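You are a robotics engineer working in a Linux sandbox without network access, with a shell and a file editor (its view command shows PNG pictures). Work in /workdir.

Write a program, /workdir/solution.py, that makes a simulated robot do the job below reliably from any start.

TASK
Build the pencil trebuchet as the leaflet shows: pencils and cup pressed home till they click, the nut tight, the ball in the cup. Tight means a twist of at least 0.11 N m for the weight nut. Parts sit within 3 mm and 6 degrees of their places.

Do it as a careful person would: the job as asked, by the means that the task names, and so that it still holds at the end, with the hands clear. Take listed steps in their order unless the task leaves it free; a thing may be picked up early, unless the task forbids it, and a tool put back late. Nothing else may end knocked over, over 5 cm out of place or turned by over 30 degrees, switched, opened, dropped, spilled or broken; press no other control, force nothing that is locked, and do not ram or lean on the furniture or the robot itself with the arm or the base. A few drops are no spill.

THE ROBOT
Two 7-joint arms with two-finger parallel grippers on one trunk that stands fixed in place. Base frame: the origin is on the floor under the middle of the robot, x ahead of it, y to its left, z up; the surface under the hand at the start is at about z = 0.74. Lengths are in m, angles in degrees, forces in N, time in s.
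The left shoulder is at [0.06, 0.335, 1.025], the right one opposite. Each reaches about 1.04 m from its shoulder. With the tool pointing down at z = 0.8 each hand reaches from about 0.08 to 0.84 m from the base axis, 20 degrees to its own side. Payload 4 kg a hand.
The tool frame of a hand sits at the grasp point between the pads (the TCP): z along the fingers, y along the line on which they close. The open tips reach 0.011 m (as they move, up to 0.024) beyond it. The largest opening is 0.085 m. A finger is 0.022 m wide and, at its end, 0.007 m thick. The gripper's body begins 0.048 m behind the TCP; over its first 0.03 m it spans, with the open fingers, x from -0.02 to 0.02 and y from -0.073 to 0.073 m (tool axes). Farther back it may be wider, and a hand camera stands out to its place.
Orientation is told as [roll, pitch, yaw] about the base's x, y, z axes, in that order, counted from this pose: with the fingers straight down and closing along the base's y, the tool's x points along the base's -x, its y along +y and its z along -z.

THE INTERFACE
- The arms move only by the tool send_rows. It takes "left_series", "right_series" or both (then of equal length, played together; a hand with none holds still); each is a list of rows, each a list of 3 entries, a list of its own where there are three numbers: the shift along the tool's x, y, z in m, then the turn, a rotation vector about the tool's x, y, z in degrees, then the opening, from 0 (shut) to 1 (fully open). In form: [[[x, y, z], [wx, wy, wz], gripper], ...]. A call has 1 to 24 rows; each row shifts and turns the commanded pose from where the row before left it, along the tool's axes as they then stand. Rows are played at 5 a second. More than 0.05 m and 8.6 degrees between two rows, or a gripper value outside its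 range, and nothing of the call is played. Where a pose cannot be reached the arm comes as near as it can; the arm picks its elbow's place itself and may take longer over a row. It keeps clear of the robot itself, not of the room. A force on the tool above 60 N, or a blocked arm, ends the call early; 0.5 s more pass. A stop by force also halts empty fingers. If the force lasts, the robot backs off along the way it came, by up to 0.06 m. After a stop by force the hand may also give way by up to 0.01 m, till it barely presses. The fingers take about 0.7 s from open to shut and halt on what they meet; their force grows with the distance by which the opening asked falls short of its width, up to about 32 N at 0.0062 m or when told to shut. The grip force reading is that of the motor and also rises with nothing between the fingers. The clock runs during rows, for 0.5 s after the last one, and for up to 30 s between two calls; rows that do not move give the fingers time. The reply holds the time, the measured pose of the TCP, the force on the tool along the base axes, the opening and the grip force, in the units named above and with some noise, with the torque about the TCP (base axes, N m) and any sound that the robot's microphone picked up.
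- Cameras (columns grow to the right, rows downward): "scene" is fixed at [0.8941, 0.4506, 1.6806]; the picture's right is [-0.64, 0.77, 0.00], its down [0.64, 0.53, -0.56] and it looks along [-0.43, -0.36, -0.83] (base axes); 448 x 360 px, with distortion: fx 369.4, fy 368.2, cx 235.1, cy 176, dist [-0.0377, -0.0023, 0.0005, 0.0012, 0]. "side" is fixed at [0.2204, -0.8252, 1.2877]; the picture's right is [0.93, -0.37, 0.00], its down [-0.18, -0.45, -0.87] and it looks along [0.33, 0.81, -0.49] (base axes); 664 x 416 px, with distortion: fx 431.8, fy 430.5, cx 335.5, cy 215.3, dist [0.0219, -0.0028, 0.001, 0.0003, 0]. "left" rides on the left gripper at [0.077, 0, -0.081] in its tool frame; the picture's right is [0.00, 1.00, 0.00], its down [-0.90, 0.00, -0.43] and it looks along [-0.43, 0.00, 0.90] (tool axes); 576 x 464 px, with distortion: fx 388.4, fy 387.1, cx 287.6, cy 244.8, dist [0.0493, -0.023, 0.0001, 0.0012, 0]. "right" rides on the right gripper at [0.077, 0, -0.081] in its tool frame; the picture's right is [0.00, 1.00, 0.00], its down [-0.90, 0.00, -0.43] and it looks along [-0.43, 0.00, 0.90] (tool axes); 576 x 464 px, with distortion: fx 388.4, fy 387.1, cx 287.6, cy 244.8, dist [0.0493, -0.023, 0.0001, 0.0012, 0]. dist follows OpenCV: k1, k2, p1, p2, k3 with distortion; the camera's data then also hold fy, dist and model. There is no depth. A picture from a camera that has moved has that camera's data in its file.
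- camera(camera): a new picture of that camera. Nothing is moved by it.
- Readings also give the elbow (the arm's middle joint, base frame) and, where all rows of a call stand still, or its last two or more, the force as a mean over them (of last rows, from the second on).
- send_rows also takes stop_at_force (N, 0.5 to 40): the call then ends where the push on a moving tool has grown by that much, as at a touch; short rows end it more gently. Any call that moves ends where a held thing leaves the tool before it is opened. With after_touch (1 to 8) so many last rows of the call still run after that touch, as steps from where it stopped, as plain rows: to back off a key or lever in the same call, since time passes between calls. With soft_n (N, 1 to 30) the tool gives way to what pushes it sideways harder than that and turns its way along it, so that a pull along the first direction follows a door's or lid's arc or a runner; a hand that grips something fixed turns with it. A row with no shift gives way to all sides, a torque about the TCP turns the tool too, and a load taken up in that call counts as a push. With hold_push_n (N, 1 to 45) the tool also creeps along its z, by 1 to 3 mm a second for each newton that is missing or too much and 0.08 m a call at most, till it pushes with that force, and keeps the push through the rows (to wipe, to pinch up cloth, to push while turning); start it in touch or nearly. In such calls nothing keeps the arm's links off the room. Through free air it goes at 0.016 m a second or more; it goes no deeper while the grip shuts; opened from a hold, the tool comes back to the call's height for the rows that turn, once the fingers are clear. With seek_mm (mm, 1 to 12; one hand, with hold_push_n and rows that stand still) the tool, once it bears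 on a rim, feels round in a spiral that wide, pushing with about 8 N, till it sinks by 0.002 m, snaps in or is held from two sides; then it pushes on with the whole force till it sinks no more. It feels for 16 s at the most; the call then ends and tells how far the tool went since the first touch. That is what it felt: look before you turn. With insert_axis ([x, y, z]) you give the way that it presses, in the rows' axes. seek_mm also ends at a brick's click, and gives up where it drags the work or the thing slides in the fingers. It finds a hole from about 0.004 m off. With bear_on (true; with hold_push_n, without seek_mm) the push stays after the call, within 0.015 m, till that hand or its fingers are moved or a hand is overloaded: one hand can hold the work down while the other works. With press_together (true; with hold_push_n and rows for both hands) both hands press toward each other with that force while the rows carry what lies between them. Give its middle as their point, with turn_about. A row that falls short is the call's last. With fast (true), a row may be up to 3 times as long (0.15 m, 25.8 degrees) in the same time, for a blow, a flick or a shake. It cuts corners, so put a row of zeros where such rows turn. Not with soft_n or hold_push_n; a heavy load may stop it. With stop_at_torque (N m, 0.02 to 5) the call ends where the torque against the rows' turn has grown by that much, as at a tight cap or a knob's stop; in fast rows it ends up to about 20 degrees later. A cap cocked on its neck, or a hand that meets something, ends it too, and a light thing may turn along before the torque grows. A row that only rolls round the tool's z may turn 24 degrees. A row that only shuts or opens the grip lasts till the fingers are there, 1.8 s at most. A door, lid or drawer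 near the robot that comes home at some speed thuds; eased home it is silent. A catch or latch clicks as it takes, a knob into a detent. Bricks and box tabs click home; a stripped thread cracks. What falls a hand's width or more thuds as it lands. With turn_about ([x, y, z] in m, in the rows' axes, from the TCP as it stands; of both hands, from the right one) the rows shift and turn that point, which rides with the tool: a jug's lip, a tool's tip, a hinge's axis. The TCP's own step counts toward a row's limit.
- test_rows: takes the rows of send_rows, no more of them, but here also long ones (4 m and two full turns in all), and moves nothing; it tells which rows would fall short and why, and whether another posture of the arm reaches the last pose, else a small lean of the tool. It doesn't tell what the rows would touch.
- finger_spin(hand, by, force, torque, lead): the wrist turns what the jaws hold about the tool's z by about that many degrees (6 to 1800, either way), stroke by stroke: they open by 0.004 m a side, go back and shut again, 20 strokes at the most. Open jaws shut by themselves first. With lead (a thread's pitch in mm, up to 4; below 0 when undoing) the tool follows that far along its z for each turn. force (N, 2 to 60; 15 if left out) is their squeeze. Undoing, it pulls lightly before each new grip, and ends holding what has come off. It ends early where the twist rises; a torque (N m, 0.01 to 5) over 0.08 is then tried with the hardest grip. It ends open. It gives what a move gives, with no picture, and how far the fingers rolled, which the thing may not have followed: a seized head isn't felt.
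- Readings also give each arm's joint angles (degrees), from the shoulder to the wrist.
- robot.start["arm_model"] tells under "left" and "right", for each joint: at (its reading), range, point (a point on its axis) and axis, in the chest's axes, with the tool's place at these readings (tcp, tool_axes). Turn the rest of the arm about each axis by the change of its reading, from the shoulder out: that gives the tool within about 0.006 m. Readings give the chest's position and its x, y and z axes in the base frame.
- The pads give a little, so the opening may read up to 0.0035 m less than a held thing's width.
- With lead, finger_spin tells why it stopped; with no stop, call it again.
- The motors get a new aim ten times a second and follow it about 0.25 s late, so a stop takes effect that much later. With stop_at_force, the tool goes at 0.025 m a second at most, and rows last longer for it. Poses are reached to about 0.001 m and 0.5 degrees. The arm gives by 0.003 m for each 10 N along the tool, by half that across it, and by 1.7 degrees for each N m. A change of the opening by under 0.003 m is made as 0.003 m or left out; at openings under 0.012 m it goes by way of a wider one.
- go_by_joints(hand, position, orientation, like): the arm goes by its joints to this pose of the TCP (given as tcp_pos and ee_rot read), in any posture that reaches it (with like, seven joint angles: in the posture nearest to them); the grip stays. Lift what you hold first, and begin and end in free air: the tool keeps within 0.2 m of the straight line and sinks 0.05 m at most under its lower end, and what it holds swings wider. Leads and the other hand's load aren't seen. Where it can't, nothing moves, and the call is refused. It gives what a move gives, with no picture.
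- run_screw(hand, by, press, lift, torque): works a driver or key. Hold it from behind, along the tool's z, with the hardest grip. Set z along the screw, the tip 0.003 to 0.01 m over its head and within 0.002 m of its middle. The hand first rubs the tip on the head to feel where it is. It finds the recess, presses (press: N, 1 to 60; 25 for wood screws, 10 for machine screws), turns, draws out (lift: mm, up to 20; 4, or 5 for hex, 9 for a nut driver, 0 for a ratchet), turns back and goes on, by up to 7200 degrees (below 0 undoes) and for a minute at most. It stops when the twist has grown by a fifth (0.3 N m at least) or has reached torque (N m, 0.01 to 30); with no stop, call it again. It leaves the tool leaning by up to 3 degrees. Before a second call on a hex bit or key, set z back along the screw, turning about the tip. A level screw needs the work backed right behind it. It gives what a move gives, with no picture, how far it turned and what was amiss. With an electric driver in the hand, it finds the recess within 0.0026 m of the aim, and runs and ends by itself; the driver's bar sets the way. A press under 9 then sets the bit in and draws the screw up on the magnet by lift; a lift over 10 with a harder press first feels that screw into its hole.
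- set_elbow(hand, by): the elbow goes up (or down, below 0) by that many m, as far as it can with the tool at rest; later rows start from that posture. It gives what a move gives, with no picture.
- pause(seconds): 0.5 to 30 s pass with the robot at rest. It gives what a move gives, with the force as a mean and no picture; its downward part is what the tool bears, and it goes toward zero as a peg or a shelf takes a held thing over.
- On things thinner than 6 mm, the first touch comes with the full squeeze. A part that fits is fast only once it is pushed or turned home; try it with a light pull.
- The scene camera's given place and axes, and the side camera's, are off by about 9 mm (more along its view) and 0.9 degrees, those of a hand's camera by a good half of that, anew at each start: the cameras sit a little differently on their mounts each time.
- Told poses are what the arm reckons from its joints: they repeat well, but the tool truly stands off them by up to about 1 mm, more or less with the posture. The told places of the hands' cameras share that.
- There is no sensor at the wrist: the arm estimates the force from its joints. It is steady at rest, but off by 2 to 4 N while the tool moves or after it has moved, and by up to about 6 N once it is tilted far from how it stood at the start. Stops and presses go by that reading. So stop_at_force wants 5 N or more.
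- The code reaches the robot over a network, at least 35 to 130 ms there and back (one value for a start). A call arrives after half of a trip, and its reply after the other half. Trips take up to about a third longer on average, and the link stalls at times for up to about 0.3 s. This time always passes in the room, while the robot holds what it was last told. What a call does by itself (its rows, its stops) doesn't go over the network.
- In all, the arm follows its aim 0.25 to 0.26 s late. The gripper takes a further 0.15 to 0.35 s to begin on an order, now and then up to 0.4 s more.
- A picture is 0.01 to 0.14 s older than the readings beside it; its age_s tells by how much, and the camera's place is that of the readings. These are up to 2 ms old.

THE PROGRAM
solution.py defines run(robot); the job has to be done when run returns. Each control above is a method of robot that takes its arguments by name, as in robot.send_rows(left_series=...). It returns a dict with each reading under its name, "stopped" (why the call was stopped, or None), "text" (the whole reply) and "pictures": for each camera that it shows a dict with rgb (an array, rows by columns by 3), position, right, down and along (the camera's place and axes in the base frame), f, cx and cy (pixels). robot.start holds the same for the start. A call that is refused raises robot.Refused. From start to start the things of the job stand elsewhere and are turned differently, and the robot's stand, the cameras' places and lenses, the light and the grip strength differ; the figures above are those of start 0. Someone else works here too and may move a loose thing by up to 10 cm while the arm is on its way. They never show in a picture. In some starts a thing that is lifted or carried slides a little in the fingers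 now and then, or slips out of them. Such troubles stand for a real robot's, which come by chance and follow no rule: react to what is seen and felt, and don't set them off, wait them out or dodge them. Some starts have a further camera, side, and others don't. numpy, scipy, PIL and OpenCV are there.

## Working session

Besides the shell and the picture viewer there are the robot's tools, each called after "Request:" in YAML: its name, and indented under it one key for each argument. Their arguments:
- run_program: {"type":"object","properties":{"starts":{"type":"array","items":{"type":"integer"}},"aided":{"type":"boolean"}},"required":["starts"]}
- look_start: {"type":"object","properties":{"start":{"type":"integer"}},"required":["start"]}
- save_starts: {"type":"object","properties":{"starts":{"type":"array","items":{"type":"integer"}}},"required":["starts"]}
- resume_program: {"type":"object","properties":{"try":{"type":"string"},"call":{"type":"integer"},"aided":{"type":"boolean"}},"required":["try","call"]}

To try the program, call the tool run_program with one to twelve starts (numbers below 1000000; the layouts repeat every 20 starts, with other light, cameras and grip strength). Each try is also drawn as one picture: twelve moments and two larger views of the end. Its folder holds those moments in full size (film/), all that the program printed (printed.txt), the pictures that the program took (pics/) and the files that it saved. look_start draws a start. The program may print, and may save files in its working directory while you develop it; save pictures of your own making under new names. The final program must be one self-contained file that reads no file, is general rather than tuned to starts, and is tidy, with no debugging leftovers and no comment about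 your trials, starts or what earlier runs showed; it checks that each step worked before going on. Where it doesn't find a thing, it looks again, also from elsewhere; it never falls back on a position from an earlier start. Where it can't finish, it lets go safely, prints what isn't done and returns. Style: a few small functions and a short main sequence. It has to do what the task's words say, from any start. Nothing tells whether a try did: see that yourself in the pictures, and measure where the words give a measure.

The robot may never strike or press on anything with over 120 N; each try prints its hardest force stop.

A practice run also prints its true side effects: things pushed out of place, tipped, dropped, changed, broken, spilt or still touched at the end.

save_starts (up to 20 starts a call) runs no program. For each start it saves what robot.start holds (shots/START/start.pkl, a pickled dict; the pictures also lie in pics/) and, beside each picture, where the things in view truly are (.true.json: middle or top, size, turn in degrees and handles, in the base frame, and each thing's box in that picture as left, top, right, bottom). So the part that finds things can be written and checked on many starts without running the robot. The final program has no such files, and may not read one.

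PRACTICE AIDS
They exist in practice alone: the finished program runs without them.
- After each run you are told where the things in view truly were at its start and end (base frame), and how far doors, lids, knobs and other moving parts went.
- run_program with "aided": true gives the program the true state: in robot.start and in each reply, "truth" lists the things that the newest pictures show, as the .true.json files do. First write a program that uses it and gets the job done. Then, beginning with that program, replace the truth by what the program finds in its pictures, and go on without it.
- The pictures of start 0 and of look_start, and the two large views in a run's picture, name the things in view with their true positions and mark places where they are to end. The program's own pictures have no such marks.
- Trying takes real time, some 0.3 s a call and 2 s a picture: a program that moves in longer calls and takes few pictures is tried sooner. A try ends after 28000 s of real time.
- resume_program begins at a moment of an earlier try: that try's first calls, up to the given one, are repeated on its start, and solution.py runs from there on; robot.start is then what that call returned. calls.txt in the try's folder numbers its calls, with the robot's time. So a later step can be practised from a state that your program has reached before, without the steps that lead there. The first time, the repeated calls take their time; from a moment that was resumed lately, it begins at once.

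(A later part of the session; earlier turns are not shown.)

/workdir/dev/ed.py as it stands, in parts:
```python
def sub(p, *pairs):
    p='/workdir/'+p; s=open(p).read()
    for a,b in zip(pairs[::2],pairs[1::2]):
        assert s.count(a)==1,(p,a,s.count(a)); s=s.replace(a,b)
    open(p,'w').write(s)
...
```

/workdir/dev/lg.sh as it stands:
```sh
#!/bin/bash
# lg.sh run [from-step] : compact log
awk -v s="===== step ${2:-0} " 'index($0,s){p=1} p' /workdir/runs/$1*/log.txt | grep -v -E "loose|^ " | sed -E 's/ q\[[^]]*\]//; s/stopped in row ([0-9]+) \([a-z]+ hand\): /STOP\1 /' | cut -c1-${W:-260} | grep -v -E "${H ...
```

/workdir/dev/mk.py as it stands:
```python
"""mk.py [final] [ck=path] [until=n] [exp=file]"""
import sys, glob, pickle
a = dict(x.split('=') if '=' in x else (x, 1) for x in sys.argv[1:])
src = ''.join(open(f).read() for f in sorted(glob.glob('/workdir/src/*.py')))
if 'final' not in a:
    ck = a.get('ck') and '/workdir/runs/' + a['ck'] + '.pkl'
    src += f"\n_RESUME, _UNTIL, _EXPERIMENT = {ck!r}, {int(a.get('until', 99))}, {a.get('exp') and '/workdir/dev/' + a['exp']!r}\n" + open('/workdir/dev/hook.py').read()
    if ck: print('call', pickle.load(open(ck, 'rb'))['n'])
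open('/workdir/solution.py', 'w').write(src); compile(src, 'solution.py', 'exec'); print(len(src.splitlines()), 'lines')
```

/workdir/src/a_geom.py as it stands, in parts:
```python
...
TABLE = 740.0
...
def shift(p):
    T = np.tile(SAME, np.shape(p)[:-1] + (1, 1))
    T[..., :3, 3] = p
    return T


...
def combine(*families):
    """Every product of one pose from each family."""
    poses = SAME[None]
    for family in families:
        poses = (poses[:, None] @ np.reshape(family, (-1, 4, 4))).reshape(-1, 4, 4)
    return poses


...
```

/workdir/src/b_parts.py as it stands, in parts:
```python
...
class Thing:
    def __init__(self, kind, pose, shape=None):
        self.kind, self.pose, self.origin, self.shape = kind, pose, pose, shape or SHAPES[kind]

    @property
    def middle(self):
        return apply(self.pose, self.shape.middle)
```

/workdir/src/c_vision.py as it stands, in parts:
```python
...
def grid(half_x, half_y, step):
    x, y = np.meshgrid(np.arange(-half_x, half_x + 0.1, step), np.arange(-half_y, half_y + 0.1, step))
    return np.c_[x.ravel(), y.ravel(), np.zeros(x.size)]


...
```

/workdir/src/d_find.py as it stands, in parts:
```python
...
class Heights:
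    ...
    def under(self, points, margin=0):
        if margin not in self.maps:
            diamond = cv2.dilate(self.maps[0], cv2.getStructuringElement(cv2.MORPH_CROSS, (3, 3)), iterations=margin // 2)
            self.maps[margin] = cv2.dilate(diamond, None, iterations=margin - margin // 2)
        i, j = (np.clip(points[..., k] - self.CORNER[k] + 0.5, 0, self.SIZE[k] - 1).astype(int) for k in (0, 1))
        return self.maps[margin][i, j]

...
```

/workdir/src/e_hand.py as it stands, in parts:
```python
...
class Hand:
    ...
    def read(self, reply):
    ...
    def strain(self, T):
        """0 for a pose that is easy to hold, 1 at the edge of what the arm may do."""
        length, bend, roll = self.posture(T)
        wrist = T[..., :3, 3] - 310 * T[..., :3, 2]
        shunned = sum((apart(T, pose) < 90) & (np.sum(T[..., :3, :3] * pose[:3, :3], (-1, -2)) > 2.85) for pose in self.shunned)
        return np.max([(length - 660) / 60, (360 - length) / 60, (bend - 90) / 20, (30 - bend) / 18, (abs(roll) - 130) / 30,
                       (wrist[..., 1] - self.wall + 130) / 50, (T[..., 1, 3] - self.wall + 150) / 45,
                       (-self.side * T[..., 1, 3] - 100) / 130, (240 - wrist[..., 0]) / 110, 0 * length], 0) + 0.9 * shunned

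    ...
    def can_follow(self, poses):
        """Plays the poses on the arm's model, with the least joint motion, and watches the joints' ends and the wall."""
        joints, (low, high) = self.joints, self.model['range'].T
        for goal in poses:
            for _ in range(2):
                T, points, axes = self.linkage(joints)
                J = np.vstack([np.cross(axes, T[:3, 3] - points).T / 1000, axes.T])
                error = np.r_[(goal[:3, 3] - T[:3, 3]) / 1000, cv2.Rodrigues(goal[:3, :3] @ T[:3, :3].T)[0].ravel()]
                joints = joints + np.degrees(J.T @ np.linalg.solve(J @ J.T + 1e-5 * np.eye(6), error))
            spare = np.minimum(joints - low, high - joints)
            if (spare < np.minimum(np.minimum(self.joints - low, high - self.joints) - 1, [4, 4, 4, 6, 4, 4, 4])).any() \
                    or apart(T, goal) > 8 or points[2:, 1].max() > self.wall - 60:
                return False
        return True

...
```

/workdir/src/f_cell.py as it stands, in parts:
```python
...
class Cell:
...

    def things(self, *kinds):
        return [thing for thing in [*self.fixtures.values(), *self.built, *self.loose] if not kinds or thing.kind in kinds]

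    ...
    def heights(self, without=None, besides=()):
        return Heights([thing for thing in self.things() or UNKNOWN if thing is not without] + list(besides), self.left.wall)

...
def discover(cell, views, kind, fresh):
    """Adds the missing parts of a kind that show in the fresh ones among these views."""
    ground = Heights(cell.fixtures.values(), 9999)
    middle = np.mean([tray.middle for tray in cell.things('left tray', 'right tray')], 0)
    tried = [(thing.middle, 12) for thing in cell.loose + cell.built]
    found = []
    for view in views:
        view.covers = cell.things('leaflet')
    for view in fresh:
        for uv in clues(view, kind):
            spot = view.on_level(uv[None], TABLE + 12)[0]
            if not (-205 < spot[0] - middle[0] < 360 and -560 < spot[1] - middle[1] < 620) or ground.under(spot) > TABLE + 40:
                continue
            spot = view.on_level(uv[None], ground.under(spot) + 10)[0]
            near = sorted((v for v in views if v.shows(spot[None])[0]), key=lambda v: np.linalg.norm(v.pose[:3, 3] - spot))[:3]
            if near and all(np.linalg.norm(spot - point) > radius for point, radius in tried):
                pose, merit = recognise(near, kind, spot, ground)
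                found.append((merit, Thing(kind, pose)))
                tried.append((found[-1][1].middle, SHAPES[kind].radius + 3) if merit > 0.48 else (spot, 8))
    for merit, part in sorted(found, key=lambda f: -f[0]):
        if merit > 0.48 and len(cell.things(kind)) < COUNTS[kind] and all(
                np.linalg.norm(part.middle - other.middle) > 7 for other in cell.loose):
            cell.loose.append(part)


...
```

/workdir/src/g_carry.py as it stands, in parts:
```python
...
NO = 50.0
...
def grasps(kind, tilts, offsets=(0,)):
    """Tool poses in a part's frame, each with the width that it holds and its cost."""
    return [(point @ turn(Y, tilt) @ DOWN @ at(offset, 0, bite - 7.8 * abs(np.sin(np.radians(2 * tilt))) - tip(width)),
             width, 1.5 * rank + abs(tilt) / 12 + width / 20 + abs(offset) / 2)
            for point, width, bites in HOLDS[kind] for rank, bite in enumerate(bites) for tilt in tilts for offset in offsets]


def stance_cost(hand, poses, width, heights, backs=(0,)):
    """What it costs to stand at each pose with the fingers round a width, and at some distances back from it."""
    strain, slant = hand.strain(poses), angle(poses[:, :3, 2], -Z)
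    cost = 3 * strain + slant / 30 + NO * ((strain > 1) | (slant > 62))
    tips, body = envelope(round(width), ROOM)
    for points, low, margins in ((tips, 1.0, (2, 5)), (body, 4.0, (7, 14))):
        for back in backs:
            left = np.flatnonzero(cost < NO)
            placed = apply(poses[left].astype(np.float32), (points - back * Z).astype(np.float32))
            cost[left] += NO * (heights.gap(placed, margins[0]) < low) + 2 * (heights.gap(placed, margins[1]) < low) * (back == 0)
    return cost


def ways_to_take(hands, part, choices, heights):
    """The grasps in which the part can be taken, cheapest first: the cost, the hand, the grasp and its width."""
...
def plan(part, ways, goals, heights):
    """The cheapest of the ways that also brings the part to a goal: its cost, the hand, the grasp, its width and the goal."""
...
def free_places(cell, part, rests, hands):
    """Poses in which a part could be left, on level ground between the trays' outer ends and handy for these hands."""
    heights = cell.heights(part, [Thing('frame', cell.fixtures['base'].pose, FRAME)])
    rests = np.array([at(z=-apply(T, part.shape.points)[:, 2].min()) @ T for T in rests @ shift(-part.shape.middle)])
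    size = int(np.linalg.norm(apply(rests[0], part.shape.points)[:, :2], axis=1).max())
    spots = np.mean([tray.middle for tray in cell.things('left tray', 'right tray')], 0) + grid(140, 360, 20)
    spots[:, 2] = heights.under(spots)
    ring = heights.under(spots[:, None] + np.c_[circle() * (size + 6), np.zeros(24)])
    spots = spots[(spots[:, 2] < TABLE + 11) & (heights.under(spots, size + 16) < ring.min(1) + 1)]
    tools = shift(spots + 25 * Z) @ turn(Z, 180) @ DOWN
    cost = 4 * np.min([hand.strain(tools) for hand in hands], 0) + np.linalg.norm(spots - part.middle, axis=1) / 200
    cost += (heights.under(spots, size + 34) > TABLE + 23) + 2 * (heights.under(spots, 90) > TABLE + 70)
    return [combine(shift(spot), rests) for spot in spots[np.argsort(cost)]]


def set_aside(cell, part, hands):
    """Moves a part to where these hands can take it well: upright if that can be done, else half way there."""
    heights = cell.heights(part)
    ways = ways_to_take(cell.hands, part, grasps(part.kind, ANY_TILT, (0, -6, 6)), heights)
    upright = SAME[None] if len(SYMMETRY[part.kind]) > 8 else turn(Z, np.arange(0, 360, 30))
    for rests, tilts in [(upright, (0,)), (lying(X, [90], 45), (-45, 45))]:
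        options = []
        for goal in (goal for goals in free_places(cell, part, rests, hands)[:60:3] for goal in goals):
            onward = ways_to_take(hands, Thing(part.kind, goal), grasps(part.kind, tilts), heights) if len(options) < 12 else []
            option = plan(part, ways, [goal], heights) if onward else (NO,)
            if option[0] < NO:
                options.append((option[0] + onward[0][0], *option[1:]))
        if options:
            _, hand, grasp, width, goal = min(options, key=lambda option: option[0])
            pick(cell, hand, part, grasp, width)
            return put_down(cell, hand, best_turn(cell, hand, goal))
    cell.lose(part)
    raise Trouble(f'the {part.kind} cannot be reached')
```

```bash
cd /workdir; grep -v -E "\] (send|go_b)" runs/030_start25/log.txt | cut -c1-250
```

```text
[3] 90 250 220:X*(191,2) 240:X*(208,1) 260:X*(226,4) 280:ok*(244,7) 300:ok*(262,10) 320:ok(280,12) 340:ok(299,15) 360:ok(318,17) 380:ok(337,20)
[3] 90 335 220:X*(171,7) 240:X*(190,2) 260:X*(209,1) 280:X*(228,5) 300:ok*(248,8) 320:ok*(267,11) 340:ok(287,13) 360:ok(306,16) 380:ok(326,18)
[3] 90 400 220:X*(183,4) 240:X*(201,0) 260:X*(219,3) 280:ok*(237,6) 300:ok*(256,9) 320:ok(275,12) 340:ok(294,14) 360:ok(313,17) 380:ok(332,19)
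[3] 90 470 220:X*(218,3) 240:ok*(233,5) 260:ok*(249,8) 280:ok*(265,10) 300:ok(282,13) 320:ok(299,15) 340:ok(317,17) 360:ok(334,19) 380:ok(353,22)
[3] 180 250 220:X*(191,2) 240:X*(208,1) 260:X*(226,4) 280:ok*(244,7) 300:ok*(262,10) 320:ok(280,12) 340:ok(299,15) 360:ok(318,17) 380:ok(337,20)
[3] 180 335 220:X*(171,7) 240:X*(190,2) 260:X*(209,1) 280:X*(228,5) 300:ok*(248,8) 320:ok*(267,11) 340:ok(287,13) 360:ok(306,16) 380:ok(326,18)
[3] 180 400 220:X*(183,4) 240:X*(201,0) 260:X*(219,3) 280:ok*(237,6) 300:ok*(256,9) 320:ok*(275,12) 340:ok(294,14) 360:ok(313,17) 380:ok(332,19)
[3] 180 470 220:X*(218,3) 240:ok*(233,5) 260:ok*(249,8) 280:ok*(265,10) 300:ok(282,13) 320:ok(299,15) 340:ok(317,17) 360:ok(334,19) 380:ok(353,22)
[3] 270 250 220:X*(191,2) 240:X*(208,1) 260:X*(226,4) 280:ok*(244,7) 300:ok*(262,10) 320:ok*(280,12) 340:ok(299,15) 360:ok(318,17) 380:ok(337,20)
[3] 270 335 220:X*(171,7) 240:X*(190,2) 260:X*(209,1) 280:X*(228,5) 300:ok*(248,8) 320:ok*(267,11) 340:ok(287,13) 360:ok(306,16) 380:ok(326,18)
[3] 270 400 220:X*(183,4) 240:X*(201,0) 260:X*(219,3) 280:ok*(237,6) 300:ok*(256,9) 320:ok*(275,12) 340:ok(294,14) 360:ok(313,17) 380:ok(332,19)
[3] 270 470 220:X*(218,3) 240:ok*(233,5) 260:ok*(249,8) 280:ok*(265,10) 300:ok(282,13) 320:ok(299,15) 340:ok(317,17) 360:ok(334,19) 380:ok(353,22)
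[3] left hand would fall short: row 21, 22 (row 21: joint 4 at its end (1 is at the shoulder); short by 0.01 m and 0.0 degrees; no clear posture reaches the last pose from here; it does with the tool turned by [0.0, 15.0, 0.0] degrees about the base 
[5] 330 [0.9 19. 13. 135.7 -9.3 25.8 110. ] (array(296.4), np.float64(25.682668130086853), np.float64(-98.35856031291938))
[7] off [-0.1 0. 0.4]
[10] 310 [1.3 17.4 14.4 138.9 -10. 24.4 111.7] (array(278.3), np.float64(24.03426711084793), np.float64(-99.01613137457903))
[13] off [-0.1 -0.1 -0.2]
[16] 290 [1.9 15.8 16. 142.2 -10.8 22.8 113.7] (array(260.4), np.float64(22.434063181461447), np.float64(-99.78490746586502))
[20] off [-0.5 -0.1 0.4]
[23] 270 [-13.4 14.1 -1.5 145. 1.8 20.8 100.3] (array(242.9), np.float64(20.887161595885924), np.float64(-100.69534101042854))
[27] off [-0.5 -0.4 -0.1]
```

```bash
cd /workdir/dev; cat ed.py; python3 - <<'E'
from ed import *
sub('../src/e_hand.py','(360 - length) / 60, (bend - 90) / 20, (30 - bend) / 18','(350 - length) / 80, (bend - 90) / 20, (28 - bend) / 20',
    '[4, 4, 4, 6, 4, 4, 4]).any()','3).any()') if False else None
s=open('../src/e_hand.py').read()
s=s.replace('(360 - length) / 60, (bend - 90) / 20, (30 - bend) / 18','(350 - length) / 80, (bend - 90) / 20, (28 - bend) / 20').replace('[4, 4, 4, 6, 4, 4, 4])','3)')
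open('../src/e_hand.py','w').write(s)
s=open('../src/g_carry.py').read()
s=s.replace("""    cost += (heights.under(spots, size + 34) > TABLE + 23) + 2 * (heights.under(spots, 90) > TABLE + 70)
    return [combine(shift(spot), rests) for spot in spots[np.argsort(cost)]]
""","""    cost += (heights.under(spots, size + 34) > TABLE + 23) + 2 * (heights.under(spots, 90) > TABLE + 70) + np.maximum(330 - spots[:, 0], 0) / 40
    chosen = []
    for spot in spots[np.argsort(cost)]:
        if all(np.linalg.norm(spot - other) > 35 for other in chosen):
            chosen.append(spot)
    return [combine(shift(spot), rests) for spot in chosen[:24]]
""")
s=s.replace("""        for goal in (goal for goals in free_places(cell, part, rests, hands)[:60:3] for goal in goals):
            onward = ways_to_take(hands, Thing(part.kind, goal), grasps(part.kind, tilts), heights) if len(options) < 12 else []
            option = plan(part, ways, [goal], heights) if onward else (NO,)
            if option[0] < NO:
                options.append((option[0] + onward[0][0], *option[1:]))
""","""        for rank, goals in enumerate(free_places(cell, part, rests, hands)):
            for goal in goals if len(options) < 8 * len(goals) else []:
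                option = plan(part, ways, [goal], heights)
                onward = option[0] < NO and ways_to_take(hands, Thing(part.kind, goal), grasps(part.kind, tilts), heights)
                if onward:
                    options.append((option[0] + onward[0][0] + rank / 10, *option[1:]))
""")
open('../src/g_carry.py','w').write(s)
E
python3 t_plan.py 018_start25 018_start27 018_start40 027_start42 027_start43 027_start44
```

```text
def sub(p, *pairs):
    p='/workdir/'+p; s=open(p).read()
    for a,b in zip(pairs[::2],pairs[1::2]):
        assert s.count(a)==1,(p,a,s.count(a)); s=s.replace(a,b)
    open(p,'w').write(s)
def span(p, a, b, new):
    p='/workdir/'+p; s=open(p).read(); i=s.index(a); j=s.index(b,i) if b else len(s)
    open(p,'w').write(s[:i]+new+s[j:])
018_start25
   grip r1(0.6)@[262. 179.] >>0(0.0) 0s
   brace l0(0.8)@[332. 378.] >>0(0.0) 0s
   cup r3(0.4) >0(0.0)[ 400. -128.]t0 l0(0.2) >>0(0.0) 1s
   ball r1(0.3) >>0(0.9) 0s
018_start27
   grip l1(0.7)@[723. 119.] >>0(0.0) 0s
   grip l1(0.0) >0(0.0)[450. 203.]t0 l0(0.0) >>0(0.1) 1s
   nut r1(0.7)@[ 735. -178.] >>0(0.0) 0s
   cup r14(0.0) >15(0.0)[410. -97.]t0 l0(0.0) >>0(0.0) 1s
018_start40
   grip l1(0.6)@[316. 203.] >>0(0.0) 0s
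   cup r19(0.0) >0(0.0)[360. -57.]t0 l0(0.0) >>0(0.0) 1s
027_start42
   brace l0(0.8)@[332. 328.] >>0(0.0) 0s
   block l11(0.0) >15(0.0)[255.  70.]t90 r30(0.4)@[255.  70.] >60(0.9)[335. 230.]t0 l0(0.6) >>0(0.2) 4s
   cup r15(0.1) >0(0.0)[535. -90.]t0 l0(0.0) >>0(0.0) 1s
027_start43
   pencil l0(0.0) >>0(0.7) 0s
   grip l31(0.5)@[697. 305.] >60(0.4)[400. -94.]t0 r0(0.0) >>0(0.0) 1s
   block l15(0.7)@[796. 284.] >>15(0.0) 0s
   cup r2(0.0) >0(0.0)[400. -94.]t0 l0(0.0) >>0(0.0) 1s
027_start44
   grip l30(0.0)@[246. 440.] >>30(0.0) 0s
   grip l30(0.0)@[263. 361.] >>30(0.4) 0s
   brace l15(0.7)@[314. 375.] >15(0.0)[251.  72.]t0 r0(0.0) >>0(0.0) 1s
   block r11(0.9)@[234. 218.] >>0(0.0) 0s
   cup r3(0.2) >0(0.0)[531. -48.]t0 l0(0.0) >>0(0.0) 1s
```

View /workdir/runs/027_start42/film.png

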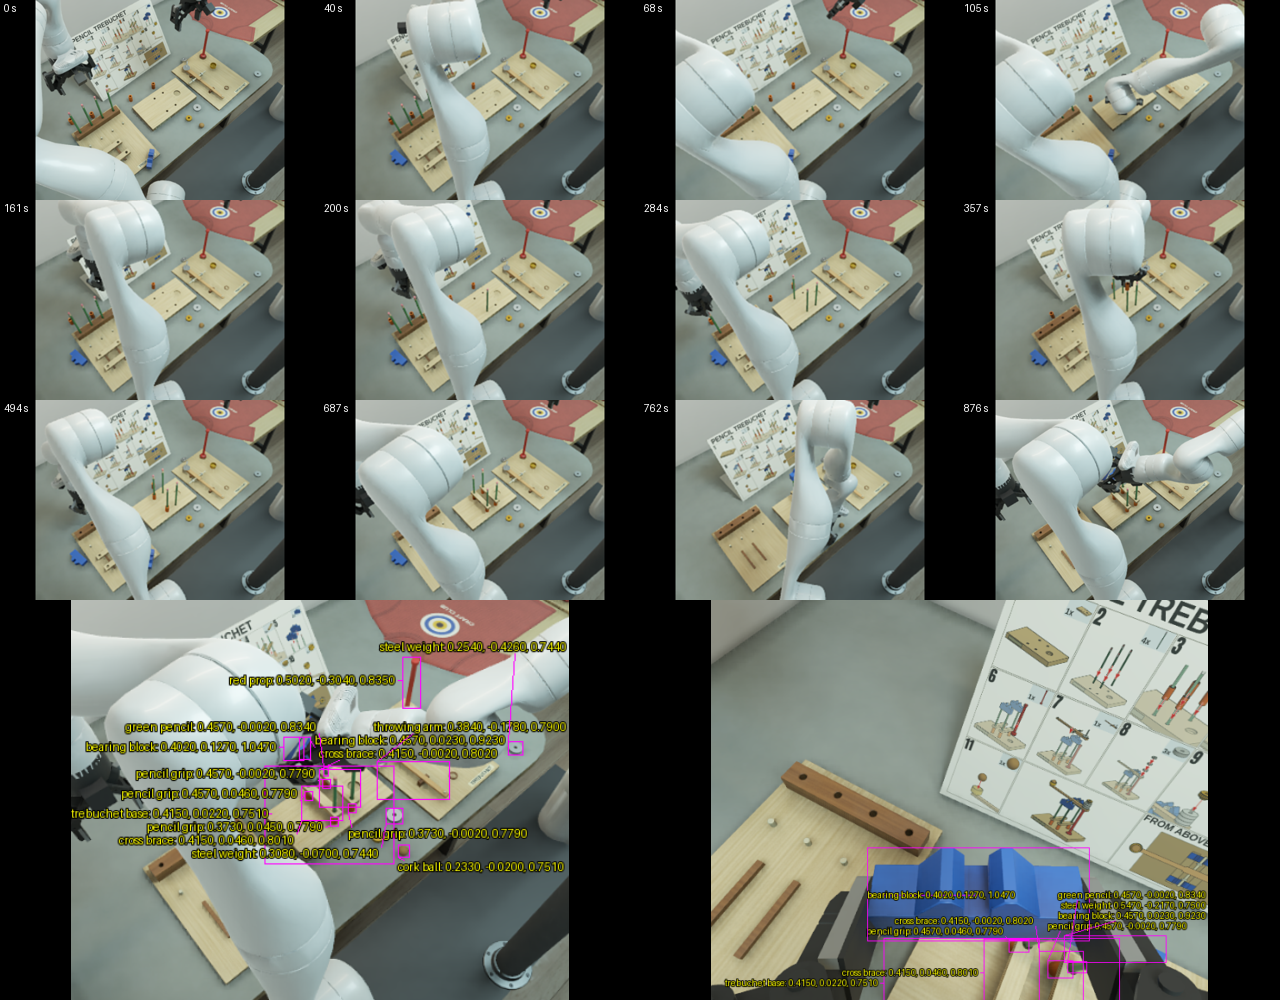

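```bash
cd /workdir/dev; python3 - <<'E'
from ed import *
sub('src/g_carry.py',"""    spots = np.mean([tray.middle for tray in cell.things('left tray', 'right tray')], 0) + grid(140, 360, 20)
""","""    spots = cell.middle + np.r_[grid(140, 360, 20), grid(200, 180, 20) + [60, 320, 0]]
""","on level ground between the trays' outer ends and handy","on level ground about the trays and handy",
"slant / 30 + NO","slant / 60 + (slant / 40) ** 2 + NO")
sub('src/f_cell.py',"""    middle = np.mean([tray.middle for tray in cell.things('left tray', 'right tray')], 0)
    tried""","""    tried""","spot[0] - middle[0] < 360 and -560 < spot[1] - middle[1] < 620","spot[0] - cell.middle[0] < 360 and -560 < spot[1] - cell.middle[1] < 620",
"""    def things(self, *kinds):""","""    @property
    def middle(self):
        return np.mean([tray.middle for tray in self.things('left tray', 'right tray')], 0)

    def things(self, *kinds):""")
E
python3 t_plan.py 018_start25 018_start27 018_start40 027_start42 027_start43 027_start44
```

```text
018_start25
   grip r1(0.6)@[262. 179.] >>0(0.0) 0s
   brace l0(0.8)@[332. 378.] >>0(0.0) 0s
   cup r3(0.4) >0(0.0)[ 400. -128.]t0 l0(0.2) >>0(0.0) 1s
   ball r1(0.3) >>0(0.9) 0s
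018_start27
   grip l1(0.0) >0(0.0)[690. 443.]t0 l0(0.0) >>0(0.1) 1s
   cup r14(0.0) >15(0.0)[410. -97.]t0 l0(0.0) >>0(0.0) 1s
018_start40
   grip l1(0.6)@[316. 203.] >>0(0.0) 0s
   cup r14(0.0) >15(0.0)[360. -97.]t0 l0(0.0) >>0(0.0) 1s
027_start42
   brace l0(0.8)@[332. 328.] >>0(0.0) 0s
   block l11(0.0) >15(0.0)[495. 490.]t90 l45(0.0)@[495. 490.] >45(0.0)[655. 490.]t0 l0(0.0) >>0(0.2) 13s
   cup r15(0.1) >0(0.0)[535. -90.]t0 l0(0.0) >>0(0.0) 1s
027_start43
   pencil l0(0.0) >>0(0.7) 0s
   grip l42(0.2)@[697. 305.] >45(0.0)[700. 386.]t0 l0(0.0) >>0(0.5) 1s
   block l15(0.7)@[796. 284.] >>15(0.0) 0s
   cup r2(0.0) >0(0.0)[400. -94.]t0 l0(0.0) >>0(0.0) 1s
027_start44
   grip l30(0.0)@[246. 440.] >>30(0.0) 0s
   brace l15(0.7)@[314. 375.] >15(0.0)[411. 552.]t0 l0(0.0) >>0(0.0) 1s
   block r11(0.9)@[234. 218.] >>0(0.0) 0s
   cup r3(0.2) >0(0.0)[531. -48.]t0 l0(0.0) >>0(0.0) 1s
```

```bash
cd /workdir/dev; python3 mk.py
```

```text
1416 lines
```

Request:
run_program:
  starts: [61,62,63,45,46,47]

```text
start 61: the program ran to its end; ended at 630 s after 419 calls; force stops 0; side effects: none; picture: runs/031_start61/film.png
truly, at the start (base frame, m): trebuchet base middle [0.493, -0.014, 0.751], turned -91.0 degrees; pencil grip middle [0.609, 0.286, 0.748], turned 91.0 degrees; pencil grip middle [0.598, 0.113, 0.757], turned 41.0 degrees; pencil grip middle [0.526, 0.22, 0.766], turned -115.0 degrees; pencil grip middle [0.308, -0.055, 0.757], turned -62.0 degrees; cross brace middle [0.425, 0.302, 0.762], turned 1.0 degrees; bearing block middle [0.37, 0.069, 0.759], turned -39.0 degrees; cross brace middle [0.37, 0.301, 0.762], turned 1.0 degrees; bearing block middle [0.329, 0.396, 0.766], turned 73.0 degrees; red prop middle [0.56, -0.373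, 0.835], turned -90.0 degrees; throwing arm middle [0.446, -0.243, 0.79], turned 0.0 degrees; steel weight middle [0.412, -0.207, 0.753], turned -123.0 degrees; steel weight middle [0.337, -0.469, 0.744], turned 100.0 degrees; steel weight middle [0.582, -0.469, 0.744], turned -12.0 degrees; cork ball middle [0.368, -0.144, 0.751], turned 58.0 degrees; green pencil middle [0.551, 0.351, 0.838], turned -89.0 degrees
truly, at the end (base frame, m): trebuchet base middle [0.493, -0.014, 0.751], turned -91.0 degrees; pencil grip middle [0.609, 0.286, 0.748], turned 91.0 degrees; pencil grip middle [0.535, 0.01, 0.779], turned 43.0 degrees; pencil grip middle [0.45, -0.037, 0.779], turned -95.0 degrees; pencil grip middle [0.451, 0.011, 0.779], turned -62.0 degrees; cross brace middle [0.425, 0.302, 0.762], turned 0.0 degrees; bearing block middle [0.37, 0.069, 0.759], turned -39.0 degrees; cross brace middle [0.37, 0.301, 0.762], turned 0.0 degrees; bearing block middle [0.329, 0.397, 0.766], turned 74.0 degrees; red prop middle [0.56, -0.373, 0.835], turned -90.0 degrees; throwing arm middle [0.446, -0.243, 0.79], turned 0.0 degrees; steel weight middle [0.412, -0.207, 0.753], turned -123.0 degrees; steel weight middle [0.337, -0.469, 0.744], turned 100.0 degrees; steel weight middle [0.582, -0.469, 0.744], turned -12.0 degrees; cork ball middle [0.368, -0.144, 0.751], turned 58.0 degrees; green pencil middle [0.534, -0.038, 0.834], turned -135.0 degrees
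Try 1 with the grip: the grip is not where it was.
Try 2 with the grip: the grip is not where it was.
Try 3 with the grip: the grip is not where it was.
Try 4 with the grip: the grip is not where it was.
Try 5 with the grip: the grip is not where it was.
Try 6 with the grip: the grip is not where it was.
Try 7 with the grip: the grip is not where it was.
Try 8 with the grip: the grip is not where it was.
Try 9 with the grip: the grip is not where it was.
Stopped, as the grip could not be fitted. Not fitted: grip, brace, brace, block, block, prop, arm, weight, weight, weight, nut, cup, ball.
step 7 calls 419 t 629.7 cpu 49

start 62: the program ran to its end; ended at 660 s after 470 calls; force stops 2, the hardest at 60 N; side effects: none; picture: runs/031_start62/film.png
truly, at the start (base frame, m): trebuchet base middle [0.415, 0.022, 0.751], turned -90.0 degrees; pencil grip middle [0.565, 0.296, 0.757], turned 90.0 degrees; pencil grip middle [0.528, 0.123, 0.757], turned -48.0 degrees; pencil grip middle [0.517, 0.003, 0.757], turned -30.0 degrees; pencil grip middle [0.595, 0.379, 0.757], turned 33.0 degrees; cross brace middle [0.388, 0.328, 0.762], turned 0.0 degrees; bearing block middle [0.44, 0.441, 0.749], turned 10.0 degrees; cross brace middle [0.333, 0.328, 0.762], turned 0.0 degrees; bearing block middle [0.254, 0.232, 0.768], turned -49.0 degrees; red prop middle [0.502, -0.304, 0.835], turned -88.0 degrees; throwing arm middle [0.384, -0.178, 0.79], turned 2.0 degrees; steel weight middle [0.308, -0.07, 0.744], turned 83.0 degrees; steel weight middle [0.547, -0.217, 0.75], turned 131.0 degrees; steel weight middle [0.254, -0.426, 0.744], turned -45.0 degrees; cork ball middle [0.233, -0.02, 0.751], turned 115.0 degrees; green pencil middle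 [0.515, 0.376, 0.838], turned -90.0 degrees
truly, at the end (base frame, m): trebuchet base middle [0.415, 0.022, 0.751], turned -90.0 degrees; pencil grip middle [0.373, 0.045, 0.779], turned 27.0 degrees; pencil grip middle [0.373, -0.002, 0.779], turned -60.0 degrees; pencil grip middle [0.457, -0.002, 0.779], turned -35.0 degrees; pencil grip middle [0.457, 0.046, 0.779], turned -68.0 degrees; cross brace middle [0.415, -0.001, 0.801], turned 90.0 degrees; bearing block middle [0.44, 0.441, 0.749], turned 10.0 degrees; cross brace middle [0.415, 0.046, 0.801], turned 90.0 degrees; bearing block middle [0.457, 0.021, 0.923], turned -90.0 degrees; red prop middle [0.502, -0.304, 0.835], turned -88.0 degrees; throwing arm middle [0.384, -0.178, 0.79], turned 2.0 degrees; steel weight middle [0.308, -0.07, 0.744], turned 83.0 degrees; steel weight middle [0.547, -0.217, 0.75], turned 131.0 degrees; steel weight middle [0.254, -0.426, 0.744], turned -45.0 degrees; cork ball middle [0.233, -0.02, 0.751], turned 115.0 degrees; green pencil middle [0.457, -0.002, 0.834], turned -135.0 degrees
Try 1 with the grip: a part slipped in the fingers.
Try 1 with the block: the left arm was held up.
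Try 2 with the block: the left arm was held up.
Try 3 with the block: the left arm was held up.
Try 4 with the block: the left arm was held up.
Try 5 with the block: the left arm was held up.
Try 6 with the block: the left arm was held up.
Try 7 with the block: the left arm was held up.
Try 8 with the block: the left arm was held up.
Try 9 with the block: the left arm was held up.
Stopped, as the block could not be fitted. Not fitted: block, prop, arm, weight, weight, weight, nut, cup, ball.
step 11 calls 470 t 659.9 cpu 67

start 63: the program ran to its end; ended at 513 s after 408 calls; force stops 0; side effects: none; picture: runs/031_start63/film.png
truly, at the start (base frame, m): trebuchet base middle [0.565, -0.028, 0.751], turned -90.0 degrees; pencil grip middle [0.534, 0.344, 0.766], turned 19.0 degrees; pencil grip middle [0.698, 0.305, 0.748], turned -92.0 degrees; pencil grip middle [0.42, 0.403, 0.757], turned -165.0 degrees; pencil grip middle [0.418, 0.136, 0.766], turned -5.0 degrees; cross brace middle [0.516, 0.264, 0.762], turned 3.0 degrees; bearing block middle [0.796, 0.284, 0.759], turned -123.0 degrees; cross brace middle [0.461, 0.261, 0.762], turned 3.0 degrees; bearing block middle [0.437, 0.068, 0.759], turned -165.0 degrees; red prop middle [0.66, -0.373, 0.835], turned -90.0 degrees; throwing arm middle [0.546, -0.243, 0.79], turned 0.0 degrees; steel weight middle [0.741, -0.345, 0.744], turned 180.0 degrees; steel weight middle [0.425, -0.055, 0.744], turned -177.0 degrees; steel weight middle [0.587, -0.294, 0.753], turned -179.0 degrees; cork ball middle [0.792, -0.43, 0.751], turned -144.0 degrees; green pencil middle [0.64, 0.319, 0.838], turned -87.0 degrees
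truly, at the end (base frame, m): trebuchet base middle [0.586, -0.05, 0.751], turned -90.0 degrees; pencil grip middle [0.534, 0.344, 0.766], turned 19.0 degrees; pencil grip middle [0.698, 0.305, 0.748], turned -92.0 degrees; pencil grip middle [0.42, 0.403, 0.757], turned -165.0 degrees; pencil grip middle [0.423, 0.128, 0.766], turned -7.0 degrees; cross brace middle [0.516, 0.264, 0.762], turned 3.0 degrees; bearing block middle [0.796, 0.284, 0.759], turned -123.0 degrees; cross brace middle [0.462, 0.261, 0.762], turned 3.0 degrees; bearing block middle [0.437, 0.068, 0.759], turned -165.0 degrees; red prop middle [0.66, -0.373, 0.835], turned -90.0 degrees; throwing arm middle [0.546, -0.243, 0.79], turned 0.0 degrees; steel weight middle [0.741, -0.345, 0.744], turned 180.0 degrees; steel weight middle [0.425, -0.055, 0.744], turned -177.0 degrees; steel weight middle [0.587, -0.294, 0.753], turned -179.0 degrees; cork ball middle [0.792, -0.43, 0.751], turned -144.0 degrees; green pencil middle [0.628, -0.074, 0.834], turned -30.0 degrees
Try 1 with the pencil: the place for the pencil was not to be seen.
Try 1 with the grip: a part slipped in the fingers.
Try 2 with the grip: the grip sits badly in the fingers.
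Try 3 with the grip: the grip sits badly in the fingers.
Try 4 with the grip: the grip sits badly in the fingers.
Try 5 with the grip: the grip sits badly in the fingers.
Try 6 with the grip: the grip sits badly in the fingers.
Try 7 with the grip: the grip sits badly in the fingers.
Try 8 with the grip: the grip sits badly in the fingers.
Try 9 with the grip: the grip sits badly in the fingers.
Stopped, as the grip could not be fitted. Not fitted: grip, grip, grip, grip, brace, brace, block, block, prop, arm, weight, weight, weight, nut, cup, ball.
step 4 calls 408 t 513.1 cpu 37

start 45: the program ran to its end; ended at 1114 s after 750 calls; force stops 0; side effects: none; picture: runs/031_start45/film.png
truly, at the start (base frame, m): trebuchet base middle [0.419, 0.064, 0.751], turned -92.0 degrees; pencil grip middle [0.59, 0.306, 0.757], turned 148.0 degrees; pencil grip middle [0.495, 0.219, 0.757], turned 152.0 degrees; pencil grip middle [0.262, 0.179, 0.757], turned -9.0 degrees; pencil grip middle [0.556, 0.031, 0.757], turned -131.0 degrees; cross brace middle [0.388, 0.378, 0.762], turned 0.0 degrees; bearing block middle [0.292, 0.107, 0.759], turned -106.0 degrees; cross brace middle [0.333, 0.378, 0.762], turned 0.0 degrees; bearing block middle [0.281, -0.042, 0.759], turned 8.0 degrees; red prop middle [0.51, -0.273, 0.835], turned -90.0 degrees; throwing arm middle [0.396, -0.143, 0.79], turned 0.0 degrees; steel weight middle [0.309, -0.104, 0.753], turned -13.0 degrees; steel weight middle [0.662, -0.226, 0.744], turned 93.0 degrees; steel weight middle [0.488, -0.221, 0.753], turned -31.0 degrees; cork ball middle [0.403, -0.403, 0.751], turned -169.0 degrees; green pencil middle [0.515, 0.426, 0.838], turned -90.0 degrees
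truly, at the end (base frame, m): trebuchet base middle [0.419, 0.064, 0.751], turned -92.0 degrees; pencil grip middle [0.462, 0.086, 0.779], turned -169.0 degrees; pencil grip middle [0.377, 0.041, 0.779], turned 133.0 degrees; pencil grip middle [0.461, 0.039, 0.779], turned 22.0 degrees; pencil grip middle [0.379, 0.09, 0.779], turned -140.0 degrees; cross brace middle [0.419, 0.041, 0.801], turned 88.0 degrees; bearing block middle [0.377, 0.066, 0.923], turned -92.0 degrees; cross brace middle [0.42, 0.088, 0.801], turned 88.0 degrees; bearing block middle [0.461, 0.063, 0.923], turned 88.0 degrees; red prop middle [0.417, -0.005, 0.841], turned -62.0 degrees; throwing arm middle [0.421, 0.099, 0.955], turned -92.0 degrees; steel weight middle [0.418, -0.005, 0.955], turned 0.0 degrees; steel weight middle [0.417, -0.004, 0.964], turned 123.0 degrees; steel weight middle [0.417, -0.005, 0.946], turned -4.0 degrees; cork ball middle [0.403, -0.403, 0.751], turned -169.0 degrees; green pencil middle [0.46, 0.039, 0.834], turned -136.0 degrees
Try 1 with the weight: the fingers missed the weight.
Try 1 with the weight: the fingers missed the weight.
Try 2 with the weight: the fingers missed the weight.
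Try 1 with the nut: the nut is not where it was.
Try 2 with the nut: the nut is not where it was.
Try 3 with the nut: the nut is not where it was.
Try 4 with the nut: the nut is not where it was.
Try 5 with the nut: the nut is not where it was.
Try 6 with the nut: the nut is not where it was.
Try 7 with the nut: the nut is not where it was.
Try 8 with the nut: the nut is not where it was.
Try 9 with the nut: the nut is not where it was.
Stopped, as the nut could not be fitted. Not fitted: nut, cup, ball.
step 17 calls 750 t 1113.5 cpu 55

start 46: the program ran to its end; ended at 1588 s after 958 calls; force stops 0; side effects: none; picture: runs/031_start46/film.png
truly, at the start (base frame, m): trebuchet base middle [0.572, 0.071, 0.751], turned -84.0 degrees; pencil grip middle [0.426, 0.371, 0.766], turned 61.0 degrees; pencil grip middle [0.723, 0.395, 0.757], turned 112.0 degrees; pencil grip middle [0.58, 0.488, 0.748], turned -14.0 degrees; pencil grip middle [0.444, 0.003, 0.757], turned -48.0 degrees; cross brace middle [0.524, 0.384, 0.762], turned -1.0 degrees; bearing block middle [0.421, 0.06, 0.759], turned 2.0 degrees; cross brace middle [0.469, 0.385, 0.762], turned -1.0 degrees; bearing block middle [0.456, 0.157, 0.759], turned 84.0 degrees; red prop middle [0.66, -0.273, 0.835], turned -90.0 degrees; throwing arm middle [0.546, -0.143, 0.79], turned 0.0 degrees; steel weight middle [0.519, -0.112, 0.753], turned 109.0 degrees; steel weight middle [0.8, -0.268, 0.744], turned 80.0 degrees; steel weight middle [0.59, -0.296, 0.753], turned 25.0 degrees; cork ball middle [0.368, -0.155, 0.751], turned -123.0 degrees; green pencil middle [0.652, 0.431, 0.838], turned -91.0 degrees
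truly, at the end (base frame, m): trebuchet base middle [0.572, 0.071, 0.751], turned -84.0 degrees; pencil grip middle [0.611, 0.099, 0.779], turned -3.0 degrees; pencil grip middle [0.533, 0.042, 0.779], turned 19.0 degrees; pencil grip middle [0.616, 0.051, 0.779], turned 24.0 degrees; pencil grip middle [0.528, 0.09, 0.779], turned -61.0 degrees; cross brace middle [0.57, 0.095, 0.801], turned 96.0 degrees; bearing block middle [0.53, 0.066, 0.923], turned -84.0 degrees; cross brace middle [0.575, 0.047, 0.801], turned 95.0 degrees; bearing block middle [0.615, 0.075, 0.923], turned 96.0 degrees; red prop middle [0.58, 0.001, 0.841], turned -72.0 degrees; throwing arm middle [0.571, 0.105, 0.955], turned -83.0 degrees; steel weight middle [0.582, 0.002, 0.946], turned 112.0 degrees; steel weight middle [0.582, 0.002, 0.955], turned 120.0 degrees; steel weight middle [0.583, 0.002, 0.964], turned -119.0 degrees; cork ball middle [0.558, 0.219, 0.955], turned -87.0 degrees; green pencil middle [0.617, 0.051, 0.834], turned -129.0 degrees
Try 1 with the weight: a part slipped in the fingers.
Try 2 with the weight: a part slipped in the fingers.
Try 3 with the weight: the fingers missed the weight.
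Try 1 with the weight: the weight is not where it was.
Try 2 with the weight: a part slipped in the fingers.
Try 3 with the weight: a part slipped in the fingers.
Try 4 with the weight: a part slipped in the fingers.
Try 1 with the cup: the cup did not click.
step 19 calls 958 t 1587.8 cpu 57

start 47: the program ran to its end; ended at 1304 s after 796 calls; force stops 0; side effects: none; picture: runs/031_start47/film.png
truly, at the start (base frame, m): trebuchet base middle [0.565, 0.022, 0.751], turned -90.0 degrees; pencil grip middle [0.723, 0.118, 0.757], turned -47.0 degrees; pencil grip middle [0.679, 0.079, 0.757], turned -142.0 degrees; pencil grip middle [0.629, 0.34, 0.766], turned -153.0 degrees; pencil grip middle [0.692, 0.234, 0.766], turned 13.0 degrees; cross brace middle [0.538, 0.328, 0.762], turned 0.0 degrees; bearing block middle [0.408, 0.283, 0.768], turned 119.0 degrees; cross brace middle [0.483, 0.328, 0.762], turned 0.0 degrees; bearing block middle [0.527, 0.459, 0.759], turned -55.0 degrees; red prop middle [0.66, -0.323, 0.835], turned -90.0 degrees; throwing arm middle [0.546, -0.193, 0.79], turned 0.0 degrees; steel weight middle [0.702, -0.022, 0.744], turned 65.0 degrees; steel weight middle [0.406, -0.443, 0.744], turned -133.0 degrees; steel weight middle [0.405, -0.018, 0.744], turned -78.0 degrees; cork ball middle [0.586, -0.33, 0.76], turned -130.0 degrees; green pencil middle [0.665, 0.376, 0.838], turned -90.0 degrees
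truly, at the end (base frame, m): trebuchet base middle [0.565, 0.022, 0.751], turned -90.0 degrees; pencil grip middle [0.524, -0.002, 0.779], turned -60.0 degrees; pencil grip middle [0.607, 0.046, 0.779], turned -139.0 degrees; pencil grip middle [0.523, 0.046, 0.779], turned 177.0 degrees; pencil grip middle [0.607, -0.002, 0.779], turned 28.0 degrees; cross brace middle [0.565, 0.046, 0.801], turned 90.0 degrees; bearing block middle [0.522, 0.022, 0.923], turned 90.0 degrees; cross brace middle [0.566, -0.002, 0.801], turned 90.0 degrees; bearing block middle [0.608, 0.022, 0.923], turned -90.0 degrees; red prop middle [0.566, -0.048, 0.841], turned -61.0 degrees; throwing arm middle [0.568, 0.057, 0.956], turned -90.0 degrees; steel weight middle [0.567, -0.047, 0.964], turned 62.0 degrees; steel weight middle [0.566, -0.047, 0.955], turned -88.0 degrees; steel weight middle [0.566, -0.047, 0.946], turned -94.0 degrees; cork ball middle [0.569, 0.169, 0.955], turned 2.0 degrees; green pencil middle [0.607, -0.002, 0.834], turned -120.0 degrees
Try 1 with the weight: the fingers missed the weight.
Try 1 with the cup: the cup did not click.
step 19 calls 796 t 1303.6 cpu 49
```

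```bash
cd /workdir/dev; grep loose ../runs/031_start61/log.txt | cut -c1-900; W=200 ./lg.sh 031_start61 7 | head -24
```

```text
[117] loose base [492.4 -14. 751.9] t0; left tray [436.9 271.7 756.7] t0; right tray [450.6 -303.1 750.8] t0; leaflet [786.1 -30. 874.1] t0; pencil [552.6 194.7 836.8] t0; pencil [552.1 246.7 836.8] t0; pencil [551.6 298.7 836.8] t0; pencil [551.1 350.7 836.8] t0; brace [369.6 301.1 762. ] t0; brace [424.6 301.6 761.9] t0; prop [560.5 -373.2 833.4] t0; arm [446.5 -243.1 788.9] t0; grip [598.2 113.3 757.9] t0; grip [525.5 219.5 765.4] t0; grip [308.6 -54.8 756.2] t0; grip [608.7 285.2 747.6] t91; block [328.5 396.9 764.7] t10; block [369.8 68.9 759.9] t0; nut [309.7 -137.2 747.5] t20; cup [629.7 -142.6 748.6] t2; ball [368.8 -143.4 750.3] t1; weight [583. -469.4 743.4] t2; weight [412.2 -206.9 753.2] t0; weight [337.3 -469.3 743.6] t3;
[322] ===== step 7 grip cpu 35
[326] set_ hand=left by=0.1 [558. 285. 807.9] r[0.1 -44. -0.2] F[-0.3 1.4 0.5] w45.9 g0.0 | left hand out of reach, approached as far as the arm can: row 1
[328] locate 0328_l grip 1 merit 0.00 at [611.7 287.7 747.6] d [3. 2.5 0. ] rot [0. 0. 0.]
[328] locate 0328_l grip 1 merit 0.00 at [611.7 287.7 747.9] d [0. 0. 0.] rot [0. 0. 0.]
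[328] TROUBLE the grip is not where it was
[332] follow 0332_l grip 1 merit 0.69 at [608.9 285. 746.7] d [0.1 -0.3 -0.8] rot [0. -0.2 0.6]
[332] locate 0332_l grip 1 merit 0.75 at [609. 284.7 746.3] d [0.2 -0.2 -0.4] rot [0.1 -1.6 1.5]
[332] locate 0332_l grip 1 merit 0.65 at [608.8 285.6 747.9] d [-0.2 0.9 -0. ] rot [0. -0. -0.3]
[335] set_ hand=left by=0.1 [556.9 284.1 807.5] r[0.2 -45. 1.6] F[0.5 1.5 0.7] w45.9 g0.0 | left hand out of reach, approached as far as the arm can: row 1
[337] locate 0337_l grip 1 merit 0.00 at [608.8 285.1 747.9] d [0. -0.5 0. ] rot [0. 0. 0.]
[337] locate 0337_l grip 1 merit 0.00 at [608.8 285.1 747.9] d [0. 0. 0.] rot [0. 0. 0.]
[337] TROUBLE the grip is not where it was
[341] follow 0341_l grip 1 merit 0.71 at [609. 285.1 747.1] d [0.2 -0.5 -0.8] rot [0. -0.3 0.4]
[341] locate 0341_l grip 1 merit 0.77 at [609.1 284.8 746.7] d [0.1 -0.2 -0.4] rot [0.1 -1.3 1.1]
[341] locate 0341_l grip 1 merit 0.66 at [608.9 285.5 747.9] d [-0.2 0.7 -0. ] rot [0. -0. -0.3]
[344] set_ hand=left by=0.1 [557.3 282.8 806.8] r[0.1 -44.8 3.2] F[0.5 1.5 0.2] w45.9 g0.0 | left hand out of reach, approached as far as the arm can: row 1
[346] locate 0346_l grip 1 merit 0.00 at [607.9 286. 747.9] d [-1. 0.5 0. ] rot [0. 0. 0.]
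[346] locate 0346_l grip 1 merit 0.00 at [607.9 286. 747.9] d [0. 0. 0.] rot [0. 0. 0.]
[346] TROUBLE the grip is not where it was
[350] follow 0350_l grip 1 merit 0.72 at [609. 285.4 746.8] d [0.1 -0.1 -1.1] rot [0. -0.4 -0.4]
[350] locate 0350_l grip 1 merit 0.78 at [609.1 285.2 746.4] d [0.1 -0.3 -0.4] rot [0.1 -1.5 0.3]
[350] locate 0350_l grip 1 merit 0.66 at [608.9 286. 747.9] d [-0.3 0.8 -0. ] rot [0. -0. -0.7]
[354] set_ hand=left by=0.1 [557.8 284. 807.3] r[0.3 -45.1 2.1] F[0.1 0.9 0.6] w45.9 g0.0 | 
[356] locate 0356_l grip 1 merit 0.00 at [609.9 286. 747.9] d [1. 0. 0.] rot [0. 0. 0.]
```

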